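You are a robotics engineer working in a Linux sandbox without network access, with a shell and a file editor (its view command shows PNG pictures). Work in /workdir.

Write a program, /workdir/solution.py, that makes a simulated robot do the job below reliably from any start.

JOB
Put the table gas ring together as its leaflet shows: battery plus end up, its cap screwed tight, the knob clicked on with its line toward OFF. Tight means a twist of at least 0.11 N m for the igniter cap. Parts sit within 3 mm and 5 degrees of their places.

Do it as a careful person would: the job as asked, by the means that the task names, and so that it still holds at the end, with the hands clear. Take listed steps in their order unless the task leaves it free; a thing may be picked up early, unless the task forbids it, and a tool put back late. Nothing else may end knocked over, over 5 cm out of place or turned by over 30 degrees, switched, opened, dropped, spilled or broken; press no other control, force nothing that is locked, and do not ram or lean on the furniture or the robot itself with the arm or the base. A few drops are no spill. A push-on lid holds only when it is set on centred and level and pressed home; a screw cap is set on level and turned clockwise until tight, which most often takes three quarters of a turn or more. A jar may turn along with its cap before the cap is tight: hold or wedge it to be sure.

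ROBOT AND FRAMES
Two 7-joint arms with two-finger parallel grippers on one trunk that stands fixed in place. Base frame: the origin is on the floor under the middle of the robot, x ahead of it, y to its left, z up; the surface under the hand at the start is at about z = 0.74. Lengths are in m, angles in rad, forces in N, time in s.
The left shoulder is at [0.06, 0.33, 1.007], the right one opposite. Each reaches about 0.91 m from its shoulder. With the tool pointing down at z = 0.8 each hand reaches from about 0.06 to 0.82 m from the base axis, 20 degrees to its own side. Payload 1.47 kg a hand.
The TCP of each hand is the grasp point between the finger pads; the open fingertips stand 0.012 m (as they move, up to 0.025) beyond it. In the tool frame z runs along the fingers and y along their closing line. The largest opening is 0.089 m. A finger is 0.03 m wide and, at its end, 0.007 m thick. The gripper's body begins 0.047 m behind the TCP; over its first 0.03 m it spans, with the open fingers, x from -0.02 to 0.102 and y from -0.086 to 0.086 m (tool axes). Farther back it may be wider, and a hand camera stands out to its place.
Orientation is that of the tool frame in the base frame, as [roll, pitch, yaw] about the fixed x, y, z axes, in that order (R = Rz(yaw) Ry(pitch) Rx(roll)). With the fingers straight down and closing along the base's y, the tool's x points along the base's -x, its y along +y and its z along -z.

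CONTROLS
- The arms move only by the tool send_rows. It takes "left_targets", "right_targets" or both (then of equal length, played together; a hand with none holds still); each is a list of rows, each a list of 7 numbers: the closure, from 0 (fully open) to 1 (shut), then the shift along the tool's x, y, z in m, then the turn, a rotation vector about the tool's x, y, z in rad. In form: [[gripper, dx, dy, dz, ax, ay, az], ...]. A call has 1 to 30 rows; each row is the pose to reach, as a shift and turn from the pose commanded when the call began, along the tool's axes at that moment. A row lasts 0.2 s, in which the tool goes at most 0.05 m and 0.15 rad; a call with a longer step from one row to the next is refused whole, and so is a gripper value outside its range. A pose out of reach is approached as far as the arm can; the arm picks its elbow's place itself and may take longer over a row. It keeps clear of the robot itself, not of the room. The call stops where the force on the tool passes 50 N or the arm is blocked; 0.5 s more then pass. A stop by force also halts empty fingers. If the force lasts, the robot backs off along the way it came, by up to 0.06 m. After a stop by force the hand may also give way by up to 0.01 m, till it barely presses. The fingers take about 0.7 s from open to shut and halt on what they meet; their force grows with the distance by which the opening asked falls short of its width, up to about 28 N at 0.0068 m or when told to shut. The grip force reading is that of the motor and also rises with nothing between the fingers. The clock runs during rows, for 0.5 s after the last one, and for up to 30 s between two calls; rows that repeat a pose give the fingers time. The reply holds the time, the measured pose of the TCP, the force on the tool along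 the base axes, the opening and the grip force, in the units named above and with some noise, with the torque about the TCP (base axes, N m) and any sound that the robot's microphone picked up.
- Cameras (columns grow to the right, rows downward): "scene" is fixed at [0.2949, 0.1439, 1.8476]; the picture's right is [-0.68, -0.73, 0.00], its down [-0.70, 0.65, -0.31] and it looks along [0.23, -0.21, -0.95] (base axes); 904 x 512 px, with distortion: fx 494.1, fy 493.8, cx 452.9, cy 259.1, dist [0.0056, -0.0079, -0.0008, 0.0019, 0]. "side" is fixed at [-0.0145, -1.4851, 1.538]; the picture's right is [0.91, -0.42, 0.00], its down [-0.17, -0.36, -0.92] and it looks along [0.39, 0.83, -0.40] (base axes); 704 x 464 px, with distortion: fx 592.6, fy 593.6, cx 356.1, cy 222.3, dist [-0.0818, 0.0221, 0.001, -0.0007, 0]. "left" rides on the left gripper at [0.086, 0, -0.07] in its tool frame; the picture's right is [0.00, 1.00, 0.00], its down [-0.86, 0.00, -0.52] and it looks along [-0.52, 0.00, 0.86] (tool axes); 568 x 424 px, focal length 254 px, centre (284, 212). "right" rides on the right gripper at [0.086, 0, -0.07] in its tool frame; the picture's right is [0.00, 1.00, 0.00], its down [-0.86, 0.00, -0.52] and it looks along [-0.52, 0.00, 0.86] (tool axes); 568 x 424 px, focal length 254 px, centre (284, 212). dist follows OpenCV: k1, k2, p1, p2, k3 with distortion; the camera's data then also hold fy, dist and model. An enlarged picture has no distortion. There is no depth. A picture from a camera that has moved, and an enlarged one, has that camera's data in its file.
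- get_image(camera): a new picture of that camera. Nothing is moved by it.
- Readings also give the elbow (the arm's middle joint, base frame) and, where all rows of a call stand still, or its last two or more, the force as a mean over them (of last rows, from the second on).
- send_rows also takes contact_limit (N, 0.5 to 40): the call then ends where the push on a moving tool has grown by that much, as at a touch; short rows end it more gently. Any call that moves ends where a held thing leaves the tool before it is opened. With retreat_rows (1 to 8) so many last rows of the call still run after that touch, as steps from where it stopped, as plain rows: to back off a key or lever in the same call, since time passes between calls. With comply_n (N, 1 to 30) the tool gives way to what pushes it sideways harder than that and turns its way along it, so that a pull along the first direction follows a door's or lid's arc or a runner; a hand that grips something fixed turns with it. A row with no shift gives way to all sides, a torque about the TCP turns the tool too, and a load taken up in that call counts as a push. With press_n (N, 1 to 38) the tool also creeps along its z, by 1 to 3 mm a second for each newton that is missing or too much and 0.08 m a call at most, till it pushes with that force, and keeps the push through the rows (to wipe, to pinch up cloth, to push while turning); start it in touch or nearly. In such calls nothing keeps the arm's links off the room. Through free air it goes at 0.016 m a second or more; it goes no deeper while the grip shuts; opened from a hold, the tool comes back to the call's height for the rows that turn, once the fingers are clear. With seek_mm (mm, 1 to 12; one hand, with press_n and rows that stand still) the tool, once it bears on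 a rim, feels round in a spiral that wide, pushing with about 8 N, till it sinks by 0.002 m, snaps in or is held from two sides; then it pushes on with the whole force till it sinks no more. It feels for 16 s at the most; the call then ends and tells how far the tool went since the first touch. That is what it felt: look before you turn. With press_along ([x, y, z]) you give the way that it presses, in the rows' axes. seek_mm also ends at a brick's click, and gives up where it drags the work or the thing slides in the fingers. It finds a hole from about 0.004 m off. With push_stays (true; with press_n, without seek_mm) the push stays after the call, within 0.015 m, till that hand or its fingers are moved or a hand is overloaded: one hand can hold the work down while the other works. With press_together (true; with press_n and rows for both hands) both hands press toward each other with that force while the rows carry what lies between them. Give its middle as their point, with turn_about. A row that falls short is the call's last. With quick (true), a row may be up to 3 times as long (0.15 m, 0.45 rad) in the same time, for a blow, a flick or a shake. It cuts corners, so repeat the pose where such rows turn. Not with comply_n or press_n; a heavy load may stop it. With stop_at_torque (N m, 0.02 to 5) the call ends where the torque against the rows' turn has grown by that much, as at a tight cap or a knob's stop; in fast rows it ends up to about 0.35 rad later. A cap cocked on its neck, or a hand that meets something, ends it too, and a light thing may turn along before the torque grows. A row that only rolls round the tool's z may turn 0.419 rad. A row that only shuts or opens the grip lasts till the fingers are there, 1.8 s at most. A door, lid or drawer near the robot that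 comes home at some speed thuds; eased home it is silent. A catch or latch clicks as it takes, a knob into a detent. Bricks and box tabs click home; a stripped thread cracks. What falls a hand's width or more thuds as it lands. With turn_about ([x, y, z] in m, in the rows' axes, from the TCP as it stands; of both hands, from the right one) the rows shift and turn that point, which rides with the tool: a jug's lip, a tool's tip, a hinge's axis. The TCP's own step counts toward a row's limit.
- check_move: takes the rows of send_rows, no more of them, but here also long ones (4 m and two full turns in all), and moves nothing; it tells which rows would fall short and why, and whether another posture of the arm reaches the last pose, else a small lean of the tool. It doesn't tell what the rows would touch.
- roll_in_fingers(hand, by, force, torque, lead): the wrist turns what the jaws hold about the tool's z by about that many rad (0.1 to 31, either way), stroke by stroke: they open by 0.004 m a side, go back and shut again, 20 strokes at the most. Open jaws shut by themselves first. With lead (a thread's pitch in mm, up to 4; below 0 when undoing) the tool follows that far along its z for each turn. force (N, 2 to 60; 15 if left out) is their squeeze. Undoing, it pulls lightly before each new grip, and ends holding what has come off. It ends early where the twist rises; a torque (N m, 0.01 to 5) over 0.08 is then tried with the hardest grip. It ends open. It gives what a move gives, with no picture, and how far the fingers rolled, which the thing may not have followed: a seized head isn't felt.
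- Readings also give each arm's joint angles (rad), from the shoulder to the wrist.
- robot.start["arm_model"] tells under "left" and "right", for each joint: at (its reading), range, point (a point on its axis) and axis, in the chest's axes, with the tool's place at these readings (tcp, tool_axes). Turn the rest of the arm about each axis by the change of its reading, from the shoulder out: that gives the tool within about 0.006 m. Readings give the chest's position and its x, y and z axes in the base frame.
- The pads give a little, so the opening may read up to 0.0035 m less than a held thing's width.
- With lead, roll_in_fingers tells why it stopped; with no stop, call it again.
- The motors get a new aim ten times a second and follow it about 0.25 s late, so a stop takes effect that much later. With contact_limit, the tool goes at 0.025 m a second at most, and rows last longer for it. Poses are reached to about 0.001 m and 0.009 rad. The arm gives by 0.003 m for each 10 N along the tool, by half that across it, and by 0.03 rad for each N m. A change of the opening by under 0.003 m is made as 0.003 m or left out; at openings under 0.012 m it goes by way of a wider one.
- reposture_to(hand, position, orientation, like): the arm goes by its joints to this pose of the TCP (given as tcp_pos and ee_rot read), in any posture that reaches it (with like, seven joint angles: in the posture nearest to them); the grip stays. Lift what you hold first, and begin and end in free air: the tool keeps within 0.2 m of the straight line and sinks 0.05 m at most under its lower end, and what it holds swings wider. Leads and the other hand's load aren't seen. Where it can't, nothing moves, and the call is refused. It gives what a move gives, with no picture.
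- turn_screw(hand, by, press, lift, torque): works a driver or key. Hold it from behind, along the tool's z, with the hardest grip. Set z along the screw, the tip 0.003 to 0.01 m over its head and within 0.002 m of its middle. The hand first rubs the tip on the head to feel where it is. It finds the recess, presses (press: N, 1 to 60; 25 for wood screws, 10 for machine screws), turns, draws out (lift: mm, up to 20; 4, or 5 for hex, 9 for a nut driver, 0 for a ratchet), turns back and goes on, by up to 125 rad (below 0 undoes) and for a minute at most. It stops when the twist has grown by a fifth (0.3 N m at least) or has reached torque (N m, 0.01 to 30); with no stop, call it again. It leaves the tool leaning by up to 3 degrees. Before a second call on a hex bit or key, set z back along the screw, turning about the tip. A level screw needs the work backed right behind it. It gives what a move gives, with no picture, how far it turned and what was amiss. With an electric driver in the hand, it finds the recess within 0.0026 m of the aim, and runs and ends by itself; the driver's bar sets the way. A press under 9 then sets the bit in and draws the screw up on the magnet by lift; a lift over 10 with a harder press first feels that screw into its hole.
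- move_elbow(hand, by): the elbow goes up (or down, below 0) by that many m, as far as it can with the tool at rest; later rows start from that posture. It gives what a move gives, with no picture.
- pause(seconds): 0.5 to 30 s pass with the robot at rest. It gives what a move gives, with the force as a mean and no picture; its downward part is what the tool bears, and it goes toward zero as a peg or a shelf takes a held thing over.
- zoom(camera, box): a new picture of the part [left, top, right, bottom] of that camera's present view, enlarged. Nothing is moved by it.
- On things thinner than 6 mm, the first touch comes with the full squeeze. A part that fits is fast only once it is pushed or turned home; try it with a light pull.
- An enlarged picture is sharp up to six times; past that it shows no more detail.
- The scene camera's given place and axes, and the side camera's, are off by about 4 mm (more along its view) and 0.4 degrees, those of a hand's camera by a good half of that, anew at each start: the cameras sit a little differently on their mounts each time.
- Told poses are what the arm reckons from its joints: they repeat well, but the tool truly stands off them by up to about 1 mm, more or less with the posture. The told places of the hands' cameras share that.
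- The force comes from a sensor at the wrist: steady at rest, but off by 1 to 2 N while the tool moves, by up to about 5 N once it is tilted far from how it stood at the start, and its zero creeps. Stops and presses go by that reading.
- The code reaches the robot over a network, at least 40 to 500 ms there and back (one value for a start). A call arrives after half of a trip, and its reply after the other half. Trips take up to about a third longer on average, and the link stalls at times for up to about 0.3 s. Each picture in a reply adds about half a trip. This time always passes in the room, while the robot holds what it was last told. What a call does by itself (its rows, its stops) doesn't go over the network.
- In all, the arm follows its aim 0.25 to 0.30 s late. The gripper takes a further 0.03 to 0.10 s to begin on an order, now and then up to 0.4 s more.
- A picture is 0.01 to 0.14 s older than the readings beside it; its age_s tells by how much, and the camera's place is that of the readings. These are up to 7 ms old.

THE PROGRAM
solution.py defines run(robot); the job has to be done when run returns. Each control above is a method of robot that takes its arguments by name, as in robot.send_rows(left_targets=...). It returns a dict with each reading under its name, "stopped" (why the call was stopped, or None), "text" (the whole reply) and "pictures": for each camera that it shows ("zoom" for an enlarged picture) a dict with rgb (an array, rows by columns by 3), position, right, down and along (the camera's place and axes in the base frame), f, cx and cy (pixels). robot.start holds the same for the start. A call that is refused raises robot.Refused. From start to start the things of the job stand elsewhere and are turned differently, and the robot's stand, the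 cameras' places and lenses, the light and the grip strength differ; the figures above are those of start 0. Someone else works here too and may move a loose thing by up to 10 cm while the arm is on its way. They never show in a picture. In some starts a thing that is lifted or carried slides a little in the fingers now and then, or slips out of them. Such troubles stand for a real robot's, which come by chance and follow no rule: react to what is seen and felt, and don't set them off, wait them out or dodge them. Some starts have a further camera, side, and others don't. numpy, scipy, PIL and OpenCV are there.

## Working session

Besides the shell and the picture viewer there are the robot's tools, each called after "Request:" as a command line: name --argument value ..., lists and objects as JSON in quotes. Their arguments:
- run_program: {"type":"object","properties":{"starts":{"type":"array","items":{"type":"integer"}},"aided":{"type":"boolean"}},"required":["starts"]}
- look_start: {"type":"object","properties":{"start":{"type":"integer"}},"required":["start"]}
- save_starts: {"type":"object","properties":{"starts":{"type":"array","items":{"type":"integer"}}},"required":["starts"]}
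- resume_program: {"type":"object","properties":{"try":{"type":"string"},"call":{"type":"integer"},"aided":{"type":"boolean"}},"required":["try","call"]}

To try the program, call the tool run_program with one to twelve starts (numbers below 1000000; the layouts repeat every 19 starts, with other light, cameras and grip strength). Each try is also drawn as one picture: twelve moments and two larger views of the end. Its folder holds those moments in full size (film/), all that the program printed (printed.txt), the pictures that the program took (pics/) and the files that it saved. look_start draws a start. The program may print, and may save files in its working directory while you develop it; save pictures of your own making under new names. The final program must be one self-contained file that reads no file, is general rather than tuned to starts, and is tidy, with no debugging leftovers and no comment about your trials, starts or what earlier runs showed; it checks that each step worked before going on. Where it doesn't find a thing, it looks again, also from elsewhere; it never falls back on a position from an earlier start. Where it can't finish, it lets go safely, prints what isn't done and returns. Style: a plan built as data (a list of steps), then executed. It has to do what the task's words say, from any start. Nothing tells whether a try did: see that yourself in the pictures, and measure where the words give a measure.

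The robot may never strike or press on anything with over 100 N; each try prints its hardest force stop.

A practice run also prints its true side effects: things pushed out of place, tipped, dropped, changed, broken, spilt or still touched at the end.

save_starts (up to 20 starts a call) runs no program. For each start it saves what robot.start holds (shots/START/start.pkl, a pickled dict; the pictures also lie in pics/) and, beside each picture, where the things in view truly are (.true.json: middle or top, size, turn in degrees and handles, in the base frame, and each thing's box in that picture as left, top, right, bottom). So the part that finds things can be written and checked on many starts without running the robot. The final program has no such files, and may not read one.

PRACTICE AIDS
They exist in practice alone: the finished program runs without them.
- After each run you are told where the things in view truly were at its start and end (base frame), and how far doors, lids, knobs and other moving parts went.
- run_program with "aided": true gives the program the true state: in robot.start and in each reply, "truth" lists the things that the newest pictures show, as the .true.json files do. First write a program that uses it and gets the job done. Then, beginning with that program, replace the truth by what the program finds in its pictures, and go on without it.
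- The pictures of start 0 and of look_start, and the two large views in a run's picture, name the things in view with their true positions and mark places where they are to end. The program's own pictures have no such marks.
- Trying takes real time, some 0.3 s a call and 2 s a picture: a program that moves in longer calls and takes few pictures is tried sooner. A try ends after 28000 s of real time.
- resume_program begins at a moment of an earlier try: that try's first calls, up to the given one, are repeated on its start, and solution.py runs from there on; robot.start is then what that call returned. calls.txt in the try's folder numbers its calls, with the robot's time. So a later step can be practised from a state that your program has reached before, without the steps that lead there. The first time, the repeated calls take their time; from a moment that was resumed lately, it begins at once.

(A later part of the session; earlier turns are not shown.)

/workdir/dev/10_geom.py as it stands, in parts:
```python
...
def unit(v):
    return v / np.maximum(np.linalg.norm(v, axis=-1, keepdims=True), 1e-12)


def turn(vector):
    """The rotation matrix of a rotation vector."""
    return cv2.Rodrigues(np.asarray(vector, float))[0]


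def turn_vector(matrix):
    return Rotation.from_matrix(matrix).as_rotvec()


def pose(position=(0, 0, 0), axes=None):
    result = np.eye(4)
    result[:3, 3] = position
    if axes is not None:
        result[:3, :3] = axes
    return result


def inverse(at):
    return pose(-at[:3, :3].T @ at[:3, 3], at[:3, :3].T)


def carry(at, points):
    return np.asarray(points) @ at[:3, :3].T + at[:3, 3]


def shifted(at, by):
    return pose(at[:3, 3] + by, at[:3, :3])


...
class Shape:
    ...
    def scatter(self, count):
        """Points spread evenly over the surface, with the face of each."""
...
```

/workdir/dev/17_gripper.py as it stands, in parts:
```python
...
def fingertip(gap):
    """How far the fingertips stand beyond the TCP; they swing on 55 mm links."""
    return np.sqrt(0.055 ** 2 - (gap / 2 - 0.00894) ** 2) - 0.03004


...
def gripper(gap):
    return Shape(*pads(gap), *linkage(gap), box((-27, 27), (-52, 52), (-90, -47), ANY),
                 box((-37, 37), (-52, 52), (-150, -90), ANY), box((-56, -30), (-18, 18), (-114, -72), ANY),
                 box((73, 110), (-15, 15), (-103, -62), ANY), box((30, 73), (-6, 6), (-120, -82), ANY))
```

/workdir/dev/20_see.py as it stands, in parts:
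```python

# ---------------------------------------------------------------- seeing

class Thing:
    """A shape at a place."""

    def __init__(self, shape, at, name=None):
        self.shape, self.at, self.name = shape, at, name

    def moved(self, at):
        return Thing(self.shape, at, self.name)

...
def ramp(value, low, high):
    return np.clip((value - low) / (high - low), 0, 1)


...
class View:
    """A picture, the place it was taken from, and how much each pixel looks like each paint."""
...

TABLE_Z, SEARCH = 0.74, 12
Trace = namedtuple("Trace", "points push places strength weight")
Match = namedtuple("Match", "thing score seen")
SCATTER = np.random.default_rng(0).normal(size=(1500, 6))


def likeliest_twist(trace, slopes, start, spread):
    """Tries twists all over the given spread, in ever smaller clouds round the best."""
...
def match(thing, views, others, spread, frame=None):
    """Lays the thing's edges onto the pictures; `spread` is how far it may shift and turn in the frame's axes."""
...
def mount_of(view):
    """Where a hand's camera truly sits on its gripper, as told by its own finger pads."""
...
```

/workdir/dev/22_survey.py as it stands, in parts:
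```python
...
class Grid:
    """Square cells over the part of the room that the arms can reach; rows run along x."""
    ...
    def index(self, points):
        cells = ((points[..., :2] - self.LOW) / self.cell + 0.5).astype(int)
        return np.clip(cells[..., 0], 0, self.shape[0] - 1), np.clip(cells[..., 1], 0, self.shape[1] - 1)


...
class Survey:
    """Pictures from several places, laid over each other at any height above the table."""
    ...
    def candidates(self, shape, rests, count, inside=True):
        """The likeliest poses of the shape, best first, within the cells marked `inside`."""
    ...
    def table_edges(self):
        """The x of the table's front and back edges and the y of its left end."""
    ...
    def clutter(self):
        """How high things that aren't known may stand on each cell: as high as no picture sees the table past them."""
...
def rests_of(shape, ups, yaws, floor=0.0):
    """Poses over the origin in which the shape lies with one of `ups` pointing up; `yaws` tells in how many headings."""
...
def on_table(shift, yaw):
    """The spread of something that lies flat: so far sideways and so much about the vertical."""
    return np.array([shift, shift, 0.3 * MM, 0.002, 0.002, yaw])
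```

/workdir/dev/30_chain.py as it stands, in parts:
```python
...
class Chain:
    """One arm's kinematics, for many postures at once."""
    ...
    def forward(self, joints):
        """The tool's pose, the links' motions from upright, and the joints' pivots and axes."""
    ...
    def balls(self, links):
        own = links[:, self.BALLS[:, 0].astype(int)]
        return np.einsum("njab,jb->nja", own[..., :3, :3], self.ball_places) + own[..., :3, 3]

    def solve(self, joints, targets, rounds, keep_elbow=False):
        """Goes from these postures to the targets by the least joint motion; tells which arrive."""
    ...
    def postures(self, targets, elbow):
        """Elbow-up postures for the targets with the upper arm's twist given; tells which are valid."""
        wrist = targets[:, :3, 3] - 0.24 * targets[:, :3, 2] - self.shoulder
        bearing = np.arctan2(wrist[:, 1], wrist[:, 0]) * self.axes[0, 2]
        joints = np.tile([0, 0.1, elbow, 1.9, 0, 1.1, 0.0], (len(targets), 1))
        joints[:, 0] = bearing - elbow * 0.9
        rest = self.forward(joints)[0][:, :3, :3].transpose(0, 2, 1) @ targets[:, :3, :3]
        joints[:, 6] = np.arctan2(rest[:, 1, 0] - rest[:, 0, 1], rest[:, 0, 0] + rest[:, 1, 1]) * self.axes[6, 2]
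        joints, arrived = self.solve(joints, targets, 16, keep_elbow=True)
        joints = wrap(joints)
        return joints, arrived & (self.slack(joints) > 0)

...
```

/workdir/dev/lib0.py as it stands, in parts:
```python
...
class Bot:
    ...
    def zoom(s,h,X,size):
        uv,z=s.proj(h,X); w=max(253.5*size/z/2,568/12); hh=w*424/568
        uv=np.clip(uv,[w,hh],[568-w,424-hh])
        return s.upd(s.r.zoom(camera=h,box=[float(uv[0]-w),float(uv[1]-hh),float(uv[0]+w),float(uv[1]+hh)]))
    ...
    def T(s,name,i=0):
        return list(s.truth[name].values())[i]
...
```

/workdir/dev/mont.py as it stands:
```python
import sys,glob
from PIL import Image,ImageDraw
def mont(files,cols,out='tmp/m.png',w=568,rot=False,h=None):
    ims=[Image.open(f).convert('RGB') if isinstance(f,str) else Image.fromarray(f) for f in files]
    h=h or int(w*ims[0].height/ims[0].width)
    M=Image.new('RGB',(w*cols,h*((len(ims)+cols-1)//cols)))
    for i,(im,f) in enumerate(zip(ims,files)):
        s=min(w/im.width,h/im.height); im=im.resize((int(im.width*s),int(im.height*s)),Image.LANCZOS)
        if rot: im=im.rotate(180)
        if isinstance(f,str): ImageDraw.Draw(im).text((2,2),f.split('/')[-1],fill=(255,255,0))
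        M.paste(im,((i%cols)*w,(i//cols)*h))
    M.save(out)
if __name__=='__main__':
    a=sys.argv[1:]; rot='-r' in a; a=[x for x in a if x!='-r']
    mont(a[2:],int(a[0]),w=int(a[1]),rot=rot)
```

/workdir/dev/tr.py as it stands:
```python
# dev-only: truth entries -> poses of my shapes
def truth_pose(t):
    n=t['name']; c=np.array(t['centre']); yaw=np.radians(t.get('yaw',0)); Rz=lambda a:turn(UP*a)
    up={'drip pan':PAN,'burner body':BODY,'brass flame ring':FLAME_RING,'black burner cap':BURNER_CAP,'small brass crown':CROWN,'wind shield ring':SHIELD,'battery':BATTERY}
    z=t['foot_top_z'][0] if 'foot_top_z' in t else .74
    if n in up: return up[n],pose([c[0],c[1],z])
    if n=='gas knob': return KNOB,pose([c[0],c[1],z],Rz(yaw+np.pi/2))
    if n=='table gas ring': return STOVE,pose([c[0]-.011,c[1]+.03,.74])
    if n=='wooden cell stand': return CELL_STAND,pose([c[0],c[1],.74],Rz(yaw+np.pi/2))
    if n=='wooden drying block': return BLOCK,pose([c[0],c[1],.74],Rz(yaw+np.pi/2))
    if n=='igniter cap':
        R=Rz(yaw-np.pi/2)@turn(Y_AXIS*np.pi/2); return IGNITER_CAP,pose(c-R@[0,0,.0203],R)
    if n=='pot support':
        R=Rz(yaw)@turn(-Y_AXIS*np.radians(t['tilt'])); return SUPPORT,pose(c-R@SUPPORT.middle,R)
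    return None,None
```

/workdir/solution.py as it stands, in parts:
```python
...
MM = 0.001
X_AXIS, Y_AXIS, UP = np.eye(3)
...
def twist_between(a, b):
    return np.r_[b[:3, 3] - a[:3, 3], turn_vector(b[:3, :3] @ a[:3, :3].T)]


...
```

```bash
cd /workdir
cat > dev/16_kinds.py <<'E'

# A pinch: the plane midway between the pads (its y is their closing line), the points in it that they should cover,
# the width between them, and the height on the part below which they may not reach when it is in its seat.
Pinch = namedtuple("Pinch", "frame points width floor cost")
# A kind of part: `entry` is how far above its seat it first meets it, `ups` are the sides on which it can lie.
Kind = namedtuple("Kind", "shape round seats entry pinches ups")


def pinch(width, xs, zs, floor, frame=np.eye(4), cost=0.0):
    points = [(x, z) for x in np.linspace(*xs, 5) for z in np.linspace(*zs, 7)]
    return Pinch(frame, np.unique(points, axis=0) * MM, width * MM, floor * MM, cost)


def seat(height, at=(0, 0)):
    return [pose(np.r_[at, height] * MM)]


QUARTER = pose(axes=turn(UP * np.pi / 2))
PAN_WALL = pose((0, 75.4 * MM, 0), turn(X_AXIS * np.radians(-10.3)))
KINDS = {
    "drip pan": Kind(PAN, True, seat(55), 3, [pinch(4, (0, 0), (4, 16), 4.8, PAN_WALL)], [UP, -UP]),
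    "burner body": Kind(BODY, True, seat(58), 19, [pinch(58, (0, 0), (20, 29.5), 8)], [UP, -UP, unit([19.6, 0, 8.1])]),
    "flame ring": Kind(FLAME_RING, True, seat(87.8), 7, [pinch(58, (0, 0), (1, 14.5), 2)], [UP, X_AXIS]),
    "black cap": Kind(BURNER_CAP, True, seat(96.8), 6, [pinch(57, (0, 0), (6, 13.5), 7.6)], [UP, -UP]),
    "crown": Kind(CROWN, True, seat(101.7), 10, [pinch(26.8, (0, 0), (10.5, 19), 11.7)], [UP, -UP, unit([9.1, 0, 5.5])]),
    "wind shield": Kind(SHIELD, True, seat(57.8), 5, [pinch(4, (0, 0), (25, 39), 10, pose((0, 56 * MM, 0)))], [UP, X_AXIS]),
    "pot support": Kind(SUPPORT, False, SOCKETS, 18, [pinch(8, (-24, 0), (65, 78), 25)], [Y_AXIS, -Y_AXIS]),
    "battery": Kind(BATTERY, True, seat(55, TUBE_AT), 33, [pinch(14.2, (0, 0), (37, 48), 35)], [UP, -UP, X_AXIS]),
    "igniter cap": Kind(IGNITER_CAP, True, seat(78, TUBE_AT), 10, [pinch(30.4, (0, 0), (16, 33), 2)], [UP, -UP, X_AXIS]),
    "knob": Kind(KNOB, False, seat(56.2, SHAFT_AT), 13,
                 [pinch(12, (-10, 10), (16, 26), 14.8), pinch(37.6, (0, 0), (2, 12), 2, QUARTER, 0.6)], [UP, X_AXIS, -X_AXIS]),
}
E
cat > dev/32_hand.py <<'E'


# ---------------------------------------------------------------- one arm and its gripper

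class Trouble(Exception):
    """Something didn't come out as it should."""


class Hand:
    def __init__(self, robot, side, readings):
        self.robot, self.side, self.readings = robot, side, readings
        self.chain = Chain(readings["arm_model"][side], pose(readings["chest position"], np.transpose(readings["chest axes"])))
        self.aim, self.closure, self.held, self.parked = self.measured(), 1 - self.gap / WIDEST, None, False
        self.first_view = View(readings["pictures"][side], None, CAMERA, self.gap)
        self.mount, self.tone = mount_of(self.first_view), self.first_view.tone

    def reading(self, name):
        return np.array(self.readings[f"{self.side}_{name}"])

    @property
    def joints(self):
        return self.reading("joint angles")

    @property
    def gap(self):
        return float(self.reading("finger_gap"))

    def measured(self):
        return pose(self.reading("tcp_pos"), Rotation.from_euler("xyz", self.reading("ee_rot")).as_matrix())

    def call(self, control, target=None, **arguments):
        """Runs a control that should end at `target`; tells why it stopped early, if it did."""
        reply = getattr(self.robot, control)(**arguments)
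        self.readings.update(reply)
        self.aim = self.measured() if reply["stopped"] or target is None else target
        self.parked = False
        return reply["stopped"]

    def glide(self, target, pace=0.015, rest=0, **options):
        """Moves the tool along a straight line, by `pace` a row, and stays there for `rest` rows."""
        step = inverse(self.aim) @ target
        twist = np.r_[step[:3, 3], turn_vector(step[:3, :3])]
        count = int(np.clip(np.ceil(max(np.linalg.norm(twist[:3]) / pace, np.linalg.norm(twist[3:]) / 0.08)), 1, 30 - rest))
        rows = [[float(self.closure), *(twist * min(k / count, 1)).tolist()] for k in range(1, count + rest + 1)]
        return self.call("send_rows", target, **{f"{self.side}_targets": rows}, **options)

    def rise(self, height, **options):
        return self.glide(shifted(self.aim, UP * height), **options)

    def open_to(self, gap):
        self.closure = float(np.clip(1 - gap / WIDEST, 0, 1))
        return self.glide(self.aim)

    def swing(self, target, joints):
        """Goes by the joints to a pose, in the posture given."""
        return self.call("reposture_to", target, hand=self.side, position=target[:3, 3].tolist(), like=joints.tolist(),
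                         orientation=Rotation.from_matrix(target[:3, :3]).as_euler("xyz").tolist())

    def look(self, points=None):
        """A new picture: the whole view, or an enlarged one that frames these points."""
        if points is None:
            return View(self.robot.get_image(camera=self.side)["pictures"][self.side], self.tone, self.mount, self.gap)
        lens, local = self.first_view, carry(inverse(self.aim @ self.mount), points)
        pixels = np.clip(lens.f * local[:, :2] / np.maximum(local[:, 2:], 0.01) + lens.centre, 0, lens.size)
        low, high = pixels.min(axis=0), pixels.max(axis=0)
        half = lens.size / 2 * np.clip(((high - low + 50) / lens.size).max(), 1 / 5, 0.95)
        middle = np.clip((low + high) / 2, half, lens.size - half)
        reply = self.robot.zoom(camera=self.side, box=np.r_[middle - half, middle + half].tolist())
        return View(reply["pictures"]["zoom"], self.tone, self.mount, self.gap)
E
cat > dev/34_room.py <<'E'


# ---------------------------------------------------------------- keeping clear of things

@lru_cache(maxsize=256)
def skin(shape, spacing):
    """Points all over the shape and along its edges, about `spacing` apart."""
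    ends = shape.points[shape.edges[shape.crease]]
    counts = np.ceil(np.linalg.norm(ends[:, 1] - ends[:, 0], axis=1) / spacing).astype(int)
    along = np.concatenate([np.linspace(a, b, n + 1) for (a, b), n in zip(ends, counts)])
    points = np.vstack([along, shape.scatter(int(shape.area.sum() / spacing ** 2))[0]])
    return points[np.unique(np.round(points / (0.4 * spacing)), axis=0, return_index=True)[1]]


def gripper_skin(gap):
    return skin(gripper(round(gap, 3)), 0.011)


def carry_all(poses, points):
    return points @ poses[:, :3, :3].transpose(0, 2, 1) + poses[:, None, :3, 3]


class Relief:
    """How high the table and all that stands on it reach, with several margins to the side."""
    GRID = Grid(2 * MM)
    TIGHT, NEAR, WIDE, ARM = 2, 4, 9, 28

    def __init__(self, clutter, things, wall):
        heights = clutter.copy()
        for thing in things:
            points = carry(thing.at, skin(thing.shape, 2 * MM))
            np.maximum.at(heights, self.GRID.index(points), (points[:, 2] - TABLE_Z).astype(np.float32))
        self.wall, self.maps = wall, {}
        for cells in (self.TIGHT, self.NEAR, self.WIDE, self.ARM):
            form = cv2.MORPH_RECT if cells == self.ARM else cv2.MORPH_ELLIPSE
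            self.maps[cells] = TABLE_Z + cv2.dilate(heights, cv2.getStructuringElement(form, (2 * cells + 1,) * 2))

    def headroom(self, points, margin):
        """How far the lowest of each set of points stays above what is under it."""
        return (points[..., 2] - self.maps[margin][self.GRID.index(points)]).min(axis=-1)


def arm_balls(chain, joints):
    """Centres and radii of balls that cover an arm and its gripper, and the tool's poses."""
    tools, links, _, _ = chain.forward(joints)
    on_tool = np.array([(0, 0, -0.08, 0.07), (0.08, 0, -0.09, 0.035), (0, 0, -0.015, 0.05)])
    return (np.concatenate([chain.balls(links), carry_all(tools, on_tool[:, :3])], axis=1),
            np.r_[chain.BALLS[:, 4], on_tool[:, 3]], tools)


def arm_room(chain, joints, relief, other):
    """For each posture: how far the links stay from the wall, from what is on the table and from the other arm."""
    centres, radii, _ = arm_balls(chain, joints)
    links = len(chain.BALLS)
    others, other_radii = other
    return np.min([relief.wall - (centres[..., 1] + radii).max(axis=1),
                   relief.headroom(centres[:, :links] - np.outer(radii[:links], UP), Relief.ARM) + 0.015,
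                   (np.linalg.norm(centres[:, :, None] - others, axis=3) - radii[:, None] - other_radii).min(axis=(1, 2)) - 0.01],
                  axis=0)


def stances(chain, targets, rises, relief, other):
    """The best posture over each target, `rises` above it, from which the arm can go down to it; and its cost."""
    elbows = np.repeat([[0], [-0.5], [0.5], [-1.0], [1.0]], len(targets), axis=1).ravel()
    low = np.tile(targets, (5, 1, 1))
    high = low.copy()
    high[:, 2, 3] += np.tile(rises, 5)
    below, valid = chain.postures(low, elbows)
    above, arrived = chain.solve(below, high, 5, keep_elbow=True)
    slack = np.minimum(chain.slack(below), chain.slack(above))
    bend = np.minimum(abs(below[:, 5]), abs(above[:, 5]))
    room = np.minimum(arm_room(chain, below, relief, other), arm_room(chain, above, relief, other))
    cost = 0.2 * abs(elbows) + ramp(slack, 0.45, 0.1) + ramp(bend, 0.7, 0.3) + 1.5 * ramp(room, 0.07, 0.02)
    cost = np.where(valid & arrived & (slack > 0.1) & (bend > 0.3) & (room > 0.02), cost, np.inf).reshape(5, -1)
    return above.reshape(5, -1, 7)[cost.argmin(axis=0), np.arange(len(targets))], cost.min(axis=0)


def route(chain, start, target, joints, load, relief, other):
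    """Poses and postures by which the arm gets to a target with its load of points, going no higher than it must."""
    def free(a, b):
        postures = np.linspace(a, b, int(abs(b - a).max() / 0.025) + 3)
        tools = chain.forward(postures)[0]
        points = carry_all(tools, load)
        headroom = relief.headroom(points, Relief.NEAR) - 6 * MM
        room = np.minimum(arm_room(chain, postures, relief, other), relief.wall - points[..., 1].max(axis=1)) - 0.015
        sag = min(tools[0, 2, 3], tools[-1, 2, 3]) - tools[:, 2, 3].min()
        return sag < 0.04 and all(gap.min() > min(0, gap[0] - MM, gap[-1] - MM) for gap in (headroom, room))

    ends = np.array([start, joints])
    tools = chain.forward(ends)[0]
    for level in np.arange(tools[:, 2, 3].min(), 1.3, 0.015):
        raised = tools.copy()
        raised[:, 2, 3] = np.maximum(tools[:, 2, 3], level)
        lifted, arrived = chain.solve(ends, raised, 8, keep_elbow=True)
        lifted[~arrived] = ends[~arrived]
        middle = lifted.mean(axis=0, keepdims=True)
        halfway = chain.forward(middle)[0]
        halfway[0, :3, 3] = raised[:, :3, 3].mean(axis=0)
        for vias in ([], chain.solve(middle, halfway, 8, keep_elbow=True)[0]):
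            postures = [start, lifted[0], *vias, lifted[1], joints]
            postures = [a for a, b in zip(postures, postures[1:]) if abs(a - b).max() > 0.01] + [joints]
            if chain.slack(np.array(postures[1:] + [joints])).min() > 0.03 and all(map(free, postures, postures[1:])):
                return [(chain.forward(q[None])[0][0], q) for q in postures[1:-1]] + [(target, joints)]
    return None


# ---------------------------------------------------------------- choosing grips

Grip = namedtuple("Grip", "tool width cost")
SPINS = np.array([pose(axes=turn(UP * a)) for a in np.radians(np.arange(0, 360, 15))])


def level_spin(at):
    """The same pose of a round part, spun about its own axis till its y lies level."""
    if abs(at[2, 2]) > 0.995:
        return at
    return at @ pose(axes=turn(UP * np.arctan2(at[2, 1], at[2, 0])))


def variants(kind, at):
    """All the poses in which the part looks the same."""
    return level_spin(at) @ SPINS if kind.round else at[None]


def grips(kind, ups):
    """Tool poses in the part's frame that hold it well and keep the pads off the ground whichever of `ups` is up."""
    sideways, depth = (a.ravel() * MM for a in np.meshgrid(np.arange(-12, 12.1, 1.0), np.arange(1, 30, 0.25)))
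    result = []
    for spot in kind.pinches:
        centre = spot.points.mean(axis=0)
        floors = [(UP, spot.floor)] + [(up, (kind.shape.points @ up).min() + 2 * MM) for up in ups]
        tip = fingertip(spot.width)
        corners = np.array([(x * PAD_HALF, y * (spot.width / 2 + 7 * MM), tip) for x in (-1, 1) for y in (-1, 1)])
        for pitch in np.radians(np.arange(-180, 180, 15)):
            lean = spot.frame @ pose((centre[0], 0, centre[1]), turn(Y_AXIS * (pitch + np.pi)))
            shifts = np.c_[-sideways, np.zeros_like(depth), depth - tip]
            covered = (spot.points - centre) @ turn(Y_AXIS * (pitch + np.pi))[::2, ::2]
            inside = np.minimum(PAD_HALF - abs(covered[:, 0] + sideways[:, None]), depth[:, None] - covered[:, 1])
            merit = ramp(inside, 0, 4 * MM).mean(axis=1) - 8 * abs(sideways) - 3 * depth
            reach = carry(lean, shifts[:, None] + corners)
            for up, floor in floors:
                merit[(reach @ up).min(axis=1) < floor] = -1
            if merit.max() > 0.15:
                tool = lean @ pose(shifts[merit.argmax()])
                result += [Grip(tool @ SPINS[flip], spot.width, spot.cost + 2 * (1 - merit.max())) for flip in (0, 12)]
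    return result


def tilt_cost(tools):
    """What it costs to have the fingers point other than straight down; their closing line has to be about level."""
    tilt = np.arccos(np.clip(-tools[:, 2, 2], -1, 1))
    return np.where((tilt < 1.1) & (abs(tools[:, 2, 1]) < 0.3), tilt + tilt ** 2, np.inf)


def fit_cost(tools, gap, relief):
    """What it costs for the gripper to stand at these poses with this opening; infinite where it doesn't fit."""
    points = carry_all(tools, gripper_skin(gap))
    tight, near, wide = (relief.headroom(points, margin) < 0.7 * MM for margin in (Relief.TIGHT, Relief.NEAR, Relief.WIDE))
    return np.where(tight | (points[..., 1].max(axis=1) > relief.wall - 0.015), np.inf, 0.8 * near + 0.3 * wide)
E
python3 - <<'E'
import re
s=open('/workdir/dev/20_see.py').read()
s=s.replace('''TABLE_Z, SEARCH = 0.74, 12
Trace = namedtuple("Trace", "points push places strength weight")
Match = namedtuple("Match", "thing score seen")
SCATTER = np.random.default_rng(0).normal(size=(1500, 6))


''','')
s=s.replace('''- seeing

''','''- seeing

TABLE_Z, SEARCH = 0.74, 12
Trace = namedtuple("Trace", "points push places strength weight")
Match = namedtuple("Match", "thing score seen")
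SCATTER = np.random.default_rng(0).normal(size=(1500, 6))


''')
open('/workdir/dev/20_see.py','w').write(s)
E
cat > tmp/a.py <<'E'
exec(open('dev/dv.py').read())
for n,k in KINDS.items():
    for ups in([UP],[UP,X_AXIS]) if n in('igniter cap','battery') else ([UP],):
        t=time.time(); G=grips(k,ups)[::2]
        print(n,len(ups),round(time.time()-t,2),' '.join(f"{np.degrees(np.arctan2(g.tool[0,2],-g.tool[2,2])):.0f}:{g.cost:.2f}" for g in G if -g.tool[2,2]>.45))
print(len(gripper_skin(.05)),len(skin(STOVE,.002)))
E
python3 tmp/a.py
```

```text
drip pan 1 0.03 60:1.27 45:1.26 30:1.15 15:1.11 0:0.84 -15:1.11 -30:1.15 -45:1.26 -60:1.27
burner body 1 0.03 60:0.04 45:0.04 30:0.05 15:0.05 0:0.05 -15:0.05 -30:0.05 -45:0.04 -60:0.04
flame ring 1 0.03 60:0.90 45:0.83 30:0.87 15:0.85 0:0.59 -15:0.85 -30:0.87 -45:0.83 -60:0.90
black cap 1 0.03 15:1.39 0:1.01 -15:1.39
crown 1 0.03 45:1.41 30:1.26 15:1.19 0:0.82 -15:1.19 -30:1.26 -45:1.41
wind shield 1 0.03 60:0.04 45:0.05 30:0.06 15:0.07 0:0.07 -15:0.07 -30:0.06 -45:0.05 -60:0.05
pot support 1 0.04 60:0.12 45:0.18 30:0.23 15:0.25 0:0.26 -15:0.25 -30:0.23 -45:0.18 -60:0.12
battery 1 0.03 60:0.49 45:0.53 30:0.51 15:0.51 0:0.23 -15:0.51 -30:0.51 -45:0.53 -60:0.49
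battery 2 0.03 60:0.49 45:0.53 30:0.51 15:0.51 0:0.39 -15:1.36
igniter cap 1 0.03 60:0.05 45:0.06 30:0.07 15:0.07 0:0.07 -15:0.07 -30:0.07 -45:0.06 -60:0.05
igniter cap 2 0.03 60:0.05 45:0.06 30:0.07 15:0.07 0:0.11 -15:0.15 -30:0.20 -45:0.24 -60:0.10
knob 1 0.06 60:1.51 45:1.55 30:1.41 15:0.94 0:0.35 -15:0.94 -30:1.41 -45:1.55 -60:1.51 0:1.50 0:1.55 0:1.52 0:1.43 0:1.16 -0:1.43 -0:1.52 -0:1.55 -0:1.50
1301 44867
```

```bash
cd /workdir; python3 - <<'E'
p='dev/34_room.py'; s=open(p).read()
s=s.replace('''def grips(kind, ups):
    """Tool poses in the part's frame that hold it well and keep the pads off the ground whichever of `ups` is up."""''','''def grips(kind, ups, seated):
    """Tool poses in the part's frame that hold it well and keep the pads off the ground whichever of `ups` is up."""''')
s=s.replace("floors = [(UP, spot.floor)] + [","floors = [(UP, spot.floor)] * seated + [")
s=s.replace("if merit.max() > 0.15:","if merit.max() > 0.1:")
open(p,'w').write(s)
p='dev/16_kinds.py'; s=open(p).read()
s=s.replace("(16, 33), 2)], [UP, -UP, X_AXIS])","(16, 33), 2)], [X_AXIS, UP, -UP])")
open(p,'w').write(s)
E
cat > dev/40_bench.py <<'E'


# ---------------------------------------------------------------- what is on the table

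GOOD = 0.33  # the least share of a thing's edges that the pictures have to show


def half_turned(thing):
    """The thing turned end for end about the vertical."""
    about = pose(thing.middle)
    return thing.moved(about @ SPINS[12] @ inverse(about) @ thing.at)


def upright(at):
    return abs(at[2, 2]) > 0.995


def overlap(a, b):
    """Whether two things stand in one another's place."""
    points, others = (carry(thing.at, skin(thing.shape, 4 * MM)) for thing in (a, b))
    return np.mean(cKDTree(others).query(points, distance_upper_bound=4 * MM)[0] < 1) > 0.15


class Bench:
    """The gas ring, the parts that are in it, the loose things round it and the room that they leave."""

    def __init__(self, views):
        survey = Survey(views, [], 6 * MM)
        self.front, self.back, self.wall = survey.table_edges()
        self.stove, self.loose, self.fitted = None, [], []
        self.find_stove(views)
        self.map_clutter(views)

    @property
    def things(self):
        return [self.stove] + self.fitted + self.loose

    def others(self, thing):
        return [other for other in self.things if other is not thing]

    def relief(self, without=None, plus=()):
        return Relief(self.clutter, self.others(without) + list(plus), self.wall)

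    def on_top(self, grid, margin):
        return ((grid.x > self.front + margin) & (grid.x < self.back - margin))[:, None] & (grid.y < self.wall - margin)

    def best(self, guesses, views, spread, others):
        """The guesses, each laid onto the pictures of the hands' cameras, best first."""
        close = [view for view in views if view.mount is not None]
        return sorted((match(guess, close, others, spread) for guess in guesses), key=lambda found: -found.score)

    def find_stove(self, views):
        survey = Survey(views, [], 6 * MM)
        guesses = [Thing(STOVE, at, "gas ring") for at in
                   survey.candidates(STOVE, rests_of(STOVE, [UP], [48]), 4, self.on_top(survey.grid, 0.05))]
        found = self.best(guesses + [half_turned(guess) for guess in guesses], views, on_table(6 * MM, 0.06), [])
        if not found or found[0].score < GOOD:
            raise Trouble("the gas ring is not in sight")
        stove = self.best([found[0].thing], views, on_table(2 * MM, 0.01), [])[0].thing
        self.fitted = [part.moved(stove.at @ inverse(self.stove.at) @ part.at) for part in self.fitted]
        self.stove = stove

    def map_clutter(self, views):
        for view in views:
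            if view.mount is None:
                found = match(self.stove, [view], self.fitted, [5 * MM] * 3 + [0.007] * 3, view.eye)
                view.eye = self.stove.at @ inverse(found.thing.at) @ view.eye
        survey = Survey(views, self.things, 4 * MM)
        heights = survey.clutter() * self.on_top(survey.grid, 0.015)
        self.clutter = cv2.resize(heights, Relief.GRID.shape[::-1], interpolation=cv2.INTER_NEAREST)
        self.clutter[np.ix_(Relief.GRID.x < 0.15, abs(Relief.GRID.y) < 0.42)] = 0.28  # the robot's own trunk

    def search(self, survey, name, shape, rests, count):
        """Places where the pictures show this shape, best first."""
        guesses = [Thing(shape, at, name) for at in survey.candidates(shape, rests, count, self.on_top(survey.grid, 0))]
        if name not in KINDS or not KINDS[name].round or not all(upright(guess.at) for guess in guesses):
            guesses += [half_turned(guess) for guess in guesses]
        return self.best(guesses, survey.views, on_table(3 * MM, 0.15), [self.stove] + self.fitted)

    def take_stock(self, views, wanted):
        """Finds the gas ring, the holders and the wanted parts anew in these pictures."""
        self.find_stove(views)
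        survey = Survey([view for view in views if view.mount is not None], [self.stove] + self.fitted, 3 * MM)
        self.loose, found = [], []
        for name, shape, yaws in (("block", BLOCK, 36), ("cell stand", CELL_STAND, 12)):
            holders = self.search(survey, name, shape, rests_of(shape, [UP], [yaws]), 3)
            self.loose += [holder.thing for holder in holders[:1] if holder.score > 0.6 * GOOD]
        for name in sorted(set(wanted) - {"pot support"}):
            kind = KINDS[name]
            yaws = 1 if kind.round and abs(kind.ups[0][2]) == 1 else 12
            found += self.search(survey, name, kind.shape, rests_of(kind.shape, kind.ups[:1], [yaws]), 4)
        for block in [thing for thing in self.loose if thing.name == "block"]:
            guesses = [Thing(SUPPORT, block.at @ slot @ pose(axes=turn(-0.045 * Y_AXIS)), "pot support") for slot in SLOTS]
            found += self.best(guesses, views, [2 * MM, 2 * MM, 0.5 * MM, 0.02, 0.02, 0.04], [self.stove, block])
        missing = list(wanted)
        for thing, score, _ in sorted(found, key=lambda entry: -entry.score):
            if thing.name in missing and score > GOOD and not any(overlap(thing, other) for other in self.loose
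                                                                  if other.name in KINDS):
                missing.remove(thing.name)
                self.loose.append(thing)
        self.map_clutter(views)
        return missing
E
cat > dev/50_work.py <<'E'


# ---------------------------------------------------------------- moving about and looking

def pointing_down(yaw, pitch):
    """Tool axes with the fingers down; at yaw 0 the camera is on the robot's side, and pitch leans them away from it."""
    return turn(UP * yaw) @ np.diag([-1.0, 1, -1]) @ turn(-Y_AXIS * pitch)


class Robot:
    """Both arms, and the bench as they know it."""

    def __init__(self, robot):
        readings = dict(robot.start)
        self.robot, self.hands = robot, [Hand(robot, side, readings) for side in ("left", "right")]
        overview = View(robot.start["pictures"]["scene"])
        self.scene_tone = overview.tone
        self.bench = Bench([hand.first_view for hand in self.hands] + [overview])
        self.rests = {hand: self.resting_place(hand) for hand in self.hands}

    def partner(self, hand):
        return self.hands[hand is self.hands[0]]

    def partner_balls(self, hand, resting=False):
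        other = self.partner(hand)
        centres, radii, _ = arm_balls(other.chain, (self.rests[other][1] if resting else other.joints)[None])
        return centres[0], radii

    def resting_place(self, hand):
        """A pose and posture out of the other arm's way."""
        places = [(0.3, hand.chain.side * y, 1.13) for y in (0.45, 0.35, 0.28, 0.22, 0.16)]
        targets = np.array([pose(place, pointing_down(yaw, 0)) for place in places for yaw in (1.2, 2.2, 4.2)])
        joints, cost = stances(hand.chain, targets, np.zeros(len(targets)), self.bench.relief(), self.partner_balls(hand))
        best = np.argmin(cost - 8 * abs(targets[:, 1, 3]))
        return targets[best], joints[best]

    def go(self, hand, target, joints):
        load = gripper_skin(hand.gap)
        if hand.held:
            load = np.vstack([load, carry(hand.held.at, skin(hand.held.shape, 8 * MM))])
        way = route(hand.chain, hand.joints, target, joints, load, self.bench.relief(), self.partner_balls(hand))
        if way is None:
            raise Trouble(f"the {hand.side} hand has no free way")
        for at, posture in way:
            stopped = hand.swing(at, posture)
            if stopped:
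                raise Trouble(f"the {hand.side} hand was stopped: {stopped}")

    def park(self, hand):
        if not hand.parked:
            self.go(hand, *self.rests[hand])
            hand.parked = True

    def vantage(self, hand, point, distances, dislike):
        """The best pose and posture from which the hand's camera sees the point; `dislike` rates the lines of sight."""
        relief, other = self.bench.relief(), self.partner_balls(hand)
        sight = CAMERA[:3, :3] @ unit([0, -0.18, 1])
        targets = np.array([pose(point - axes @ (sight * distance + CAMERA[:3, 3]), axes) for distance in distances
                            for axes in (pointing_down(yaw, pitch) for yaw in np.arange(0, 6.2, 0.35)
                                         for pitch in (-0.25, 0, 0.3, 0.6))])
        rays = targets[:, :3, :3] @ sight
        eyes = carry_all(targets, CAMERA[None, :3, 3])
        in_sight = relief.headroom(point + (eyes - point) * np.linspace(0.2, 1, 40)[:, None], Relief.TIGHT) > 0
        roomy = relief.headroom(carry_all(targets, gripper_skin(hand.gap)), Relief.WIDE) > 0.03
        cost = np.where(in_sight & roomy, dislike(rays), np.inf)
        likely = np.argsort(cost)[:100]
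        joints, stance_cost = stances(hand.chain, targets[likely], np.zeros(len(likely)), relief, other)
        cost = cost[likely] + stance_cost + 0.25 * abs(joints - hand.joints).max(axis=1)
        return (targets[likely[cost.argmin()]], joints[cost.argmin()]) if cost.min() < np.inf else None

    def survey(self, wanted, side_step=0.0):
        """Looks over the whole table and finds the wanted parts; tells which it didn't find."""
        bench, views = self.bench, []
        rounds = [[(0.17, 0.16), (0.42, 0.18), (0.42, 0.45), (0.17, 0.42)], [(0.17, 0.68), (0.45, 0.7), (0.42, 0.92), (0.17, 0.92)]]
        for hand, spots in zip(self.hands, rounds):
            self.park(self.partner(hand))
            hand.open_to(WIDEST)
            for ahead, aside in spots:
                point = np.array([bench.front + ahead + side_step, bench.wall - aside - side_step, TABLE_Z])
                place = self.vantage(hand, point, (0.4,), lambda rays: 3 * (1 + rays[:, 2]))
                if place:
                    self.go(hand, *place)
                    views.append(hand.look())
        views.append(View(self.robot.get_image(camera="scene")["pictures"]["scene"], self.scene_tone))
        return bench.take_stock(views, wanted)
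E
cat > dev/build.py <<'E'
import sys,glob
fs=sorted(glob.glob('/workdir/dev/[0-9][0-9]_*.py'))+['/workdir/dev/'+a+'.py' for a in sys.argv[1:]]
open('/workdir/solution.py','w').write(''.join(open(f).read() for f in fs))
E
cat > dev/log.py <<'E'


# ======== dev logging
import pickle,time,traceback
np.set_printoptions(precision=3,suppress=True,linewidth=200)
LOG=open('log.txt','a'); STATE={'n':0,'t':0}
def say(*a): print(f"[{STATE['t']:.0f}]",*a,file=LOG,flush=True)
def tw(a,b): t=twist_between(a,b); return np.r_[t[:3]*1000,np.degrees(t[3:])].round(1)
class Spy:
    def __init__(s,r): s.r=r; s.start=r.start; s.Refused=r.Refused; s.pics=[]
    def __getattr__(s,name):
        def f(**k):
            try: r=getattr(s.r,name)(**k)
            except s.r.Refused as e: say('REFUSED',name,e); raise
            STATE['n']+=1; STATE['t']=r.get('time',STATE['t'])
            h=k.get('hand') or ('left' if 'left_targets' in k else 'right' if 'right_targets' in k else None)
            if h:
                o={a:b for a,b in k.items() if a not in('hand','position','orientation','like') and 'targets' not in a}
                snd=[l for l in r['text'].split('\n') if 'sound' in l.lower() or 'heard' in l.lower() or 'note' in l.lower()]
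                say(f"  #{STATE['n']} {name[:4]} {h[0]}",np.round(np.array(r[h+'_tcp_pos'])*1000,1),'F',np.round(r[h+'_wrist_force'],1),'g',round(r[h+'_finger_gap']*1000,1),o or '',(r['stopped'] or '')[:150],*snd)
                if name in('roll_in_fingers',) or 'seek_mm' in k: say('     TEXT',[l for l in r['text'].split('\n') if not l.startswith(('left_','right_','chest'))])
            else: s.pics.append((STATE['n'],list(r['pictures'].values())[0]))
            return r
        return f
E
cat > dev/t1.py <<'E'
def run(robot):
    spy=Spy(robot); R=Robot(spy); t=time.time()
    miss=R.survey(list(KINDS)+['pot support']*3)
    pickle.dump(dict(pics=spy.pics,start=robot.start),open('survey.pkl','wb'))
    print('missing',miss,'t',STATE['t'],round(time.time()-t))
E
cat > dev/fake.py <<'E'
# dev-only stand-in for the robot: kinematics only, start pictures
class Fake:
    class Refused(Exception): pass
    def __init__(s,n):
        s.start=pickle.load(open(f'/workdir/shots/{n}/start.pkl','rb')); s.n=0; s.t=0; s.q={h:np.array(s.start[h+'_joint angles']) for h in('left','right')}
    def reposture_to(s,hand,position,orientation,like):
        s.n+=1; s.t+=abs(s.q[hand]-like).max()/.55+1; s.q[hand]=np.array(like); return {'stopped':None,hand+'_tcp_pos':position,hand+'_ee_rot':orientation,hand+'_joint angles':like}
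    def send_rows(s,**k):
        h='left' if 'left_targets' in k else 'right'; return {'stopped':None,h+'_finger_gap':.089*(1-k[h+'_targets'][-1][0])}
    def get_image(s,camera): return {'pictures':{camera:s.start['pictures'][camera]}}
E
cat > tmp/a.py <<'E'
exec(open('dev/dv.py').read()); exec(open('dev/fake.py').read())
Bench.take_stock=lambda s,v,w:[]
og=Robot.go
def go(s,h,t,q):
    n=s.robot.n; og(s,h,t,q); print(h.side[0],(t[:3,3]*100).round().astype(int),s.robot.n-n,end='; ')
Robot.go=go
for s in range(0,19,2):
    t=time.time(); f=Fake(s); R=Robot(f); print(s,end=' ')
    try: R.survey([])
    except Trouble as e: print(e)
    print(round(f.t),round(time.time()-t,1))
E
python3 tmp/a.py
```

```text
Traceback (most recent call last):
  File "/workdir/tmp/a.py", line 8, in <module>
    t=time.time(); f=Fake(s); R=Robot(f); print(s,end=' ')
                                ~~~~~^^^
  File "/workdir/dev/50_work.py", line 19, in __init__
    self.rests = {hand: self.resting_place(hand) for hand in self.hands}
                        ~~~~~~~~~~~~~~~~~~^^^^^^
  File "/workdir/dev/50_work.py", line 33, in resting_place
    joints, cost = stances(hand.chain, targets, np.zeros(len(targets)), self.bench.relief(), self.partner_balls(hand))
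                   ~~~~~~~^^^^^^^^^^^^^^^^^^^^^^^^^^^^^^^^^^^^^^^^^^^^^^^^^^^^^^^^^^^^^^^^^^^^^^^^^^^^^^^^^^^^^^^^^^^^
  File "/workdir/dev/34_room.py", line 68, in stances
    below, valid = chain.postures(low, elbows)
                   ~~~~~~~~~~~~~~^^^^^^^^^^^^^
  File "/workdir/dev/30_chain.py", line 70, in postures
    joints = np.tile([0, 0.1, elbow, 1.9, 0, 1.1, 0.0], (len(targets), 1))
ValueError: setting an array element with a sequence. The requested array has an inhomogeneous shape after 1 dimensions. The detected shape was (7,) + inhomogeneous part.
```

```bash
cd /workdir; python3 - <<'E'
p='dev/30_chain.py'; s=open(p).read()
s=s.replace("[0, 0.1, elbow, 1.9, 0, 1.1, 0.0]","[0, 0.1, 0, 1.9, 0, 1.1, 0.0]").replace("joints[:, 0] = bearing - elbow * 0.9","joints[:, 0], joints[:, 2] = bearing - elbow * 0.9, elbow")
open(p,'w').write(s)
E
python3 tmp/a.py
```

```text
0 r [ 30 -45 113] 1; l [ 56  21 104] 1; l [ 69  15 101] 1; l [ 66  -3 101] 1; l [ 57   1 105] 1; l [ 30  28 113] 1; r [ 55 -24 105] 1; r [ 72 -37 101] 2; r [ 69 -59 101] 1; r [ 56 -48 105] 1; 31 2.2
2 r [ 30 -45 113] 1; l [ 49  26 105] 1; the left hand has no free way
13 1.5
4 the right hand has no free way
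0 1.4
6 r [ 30 -45 113] 1; l [ 42  33 104] 1; l [ 67  31 104] 1; l [ 70   9 105] 1; l [ 47  12 105] 1; l [ 30  35 113] 1; r [ 44 -16 105] 1; r [ 72 -17 105] 1; r [ 70 -38 105] 1; r [ 46 -38 105] 3; 35 2.1
8 r [ 30 -45 113] 1; l [ 48  31 104] 1; l [ 74  34 105] 1; l [ 74   8 105] 1; l [ 51  12 105] 1; l [ 30  35 113] 1; r [ 40 -25 101] 1; r [ 68 -27 101] 3; r [ 74 -38 105] 1; r [ 51 -38 105] 1; 38 1.9
10 r [ 30 -45 113] 1; l [ 42  28 104] 1; l [ 67  26 104] 1; l [ 57   3 101] 1; l [ 48   7 105] 1; l [ 30  35 113] 1; r [ 44 -20 105] 2; r [ 72 -22 105] 1; r [ 69 -44 105] 1; r [ 45 -43 105] 3; 34 2.0
12 r [ 30 -45 113] 1; l [ 43  33 104] 1; l [ 66  32 104] 1; l [ 70  10 105] 1; l [ 46  14 105] 1; l [ 30  35 113] 1; r [ 43 -29 101] 1; r [ 72 -16 105] 1; r [ 69 -37 105] 1; r [ 45 -36 105] 1; 31 1.9
14 r [ 30 -45 113] 1; l [ 47  28 104] 3; l [ 74  30 105] 1; l [ 62  -2 101] 1; l [ 53   6 105] 1; l [ 30  35 113] 1; r [ 49 -20 105] 1; r [ 77 -22 105] 1; r [ 74 -44 105] 1; r [ 50 -43 105] 1; 38 1.8
16 r [ 30 -45 113] 1; l [ 52  37 104] 3; l [ 69  31 101] 1; l [ 67   8 101] 1; l [ 57  17 105] 1; l [ 30  45 113] 1; r [ 56  -8 105] 1; r [ 76 -25 101] 1; r [ 69 -43 101] 1; r [ 56 -32 105] 1; 24 1.8
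18 r [ 30 -45 113] 1; l [ 52  31 104] 1; l [ 74  35 105] 1; l [ 73  22 101] 1; l [ 51   9 105] 1; l [ 30  35 113] 1; r [ 51 -13 105] 1; r [ 72 -29 101] 2; r [ 74 -38 105] 1; r [ 51 -37 105] 1; 42 1.8
```

```bash
cd /workdir; cat > tmp/a.py <<'E'
exec(open('dev/dv.py').read()); exec(open('dev/fake.py').read())
Bench.take_stock=lambda s,v,w:[]
orr=route
def route(chain,start,target,joints,load,relief,other):
    r=orr(chain,start,target,joints,load,relief,other)
    if r is None:
        P=np.linspace(start,joints,12); T=chain.forward(P)[0]; print('\n',start,joints,relief.wall,'\n head',relief.headroom(carry_all(T,load),Relief.NEAR),'\n room',arm_room(chain,P,relief,other),'\n z',T[:,2,3])
        c,rad,_=arm_balls(chain,P); print(' wall',relief.wall-(c[...,1]+rad).max(1))
    return r
out=[]
for s in range(19):
    f=Fake(s); R=Robot(f)
    if s in(0,2,4,7,11,16): out.append(cv2.applyColorMap((R.bench.relief().maps[2][::-1,::-1]*800-592).clip(0,255).astype(np.uint8),cv2.COLORMAP_JET)[...,::-1])
    try: R.survey([])
    except Trouble as e: print(s,e)
mont(out,3,w=600)
E
python3 tmp/a.py
```

```text
 [-1.214 -0.855  1.     2.164  0.796  1.315 -0.449] [ 0.442  0.619 -0.5    1.086  0.28   1.249  0.012] 0.42200000000000004 
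 head [0.044 0.102 0.149 0.202 0.16  0.172 0.141 0.111 0.112 0.122 0.237 0.188] 
 room [ 0.073  0.079  0.055  0.023 -0.009 -0.037 -0.054 -0.06  -0.051 -0.026  0.014  0.07 ] 
 z [1.048 1.113 1.167 1.205 1.226 1.228 1.214 1.186 1.151 1.113 1.077 1.048]
 wall [ 0.09   0.079  0.055  0.023 -0.009 -0.037 -0.054 -0.06  -0.051 -0.026  0.014  0.07 ]
2 the left hand has no free way

 [ 1.382 -0.768 -1.07   2.101 -0.656  1.496 -2.621] [-0.465 -0.674  0.     2.154  0.     1.661  1.478] 0.42800000000000005 
 head [ 0.028 -0.007  0.055  0.33   0.345  0.358  0.301  0.377  0.37   0.328  0.381  0.378] 
 room [0.086 0.087 0.088 0.089 0.091 0.092 0.093 0.094 0.095 0.096 0.097 0.098] 
 z [1.024 1.046 1.067 1.085 1.1   1.113 1.123 1.13  1.134 1.136 1.134 1.13 ]
 wall [0.71  0.736 0.73  0.733 0.749 0.728 0.698 0.667 0.637 0.608 0.582 0.559]
4 the right hand has no free way

 [-1.091 -0.771  1.     2.165  0.619  1.231  0.044] [ 0.652  0.746 -1.     1.091  0.736  1.37  -0.544] 0.42200000000000004 
 head [0.044 0.118 0.175 0.245 0.148 0.127 0.111 0.123 0.097 0.053 0.035 0.064] 
 room [ 0.085  0.076  0.036 -0.007 -0.047 -0.077 -0.095 -0.098 -0.086 -0.057 -0.008  0.061] 
 z [1.048 1.114 1.166 1.198 1.208 1.198 1.173 1.14  1.105 1.075 1.056 1.048]
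 wall [ 0.104  0.076  0.036 -0.007 -0.047 -0.077 -0.095 -0.098 -0.086 -0.057 -0.008  0.061]
7 the left hand has no free way
```

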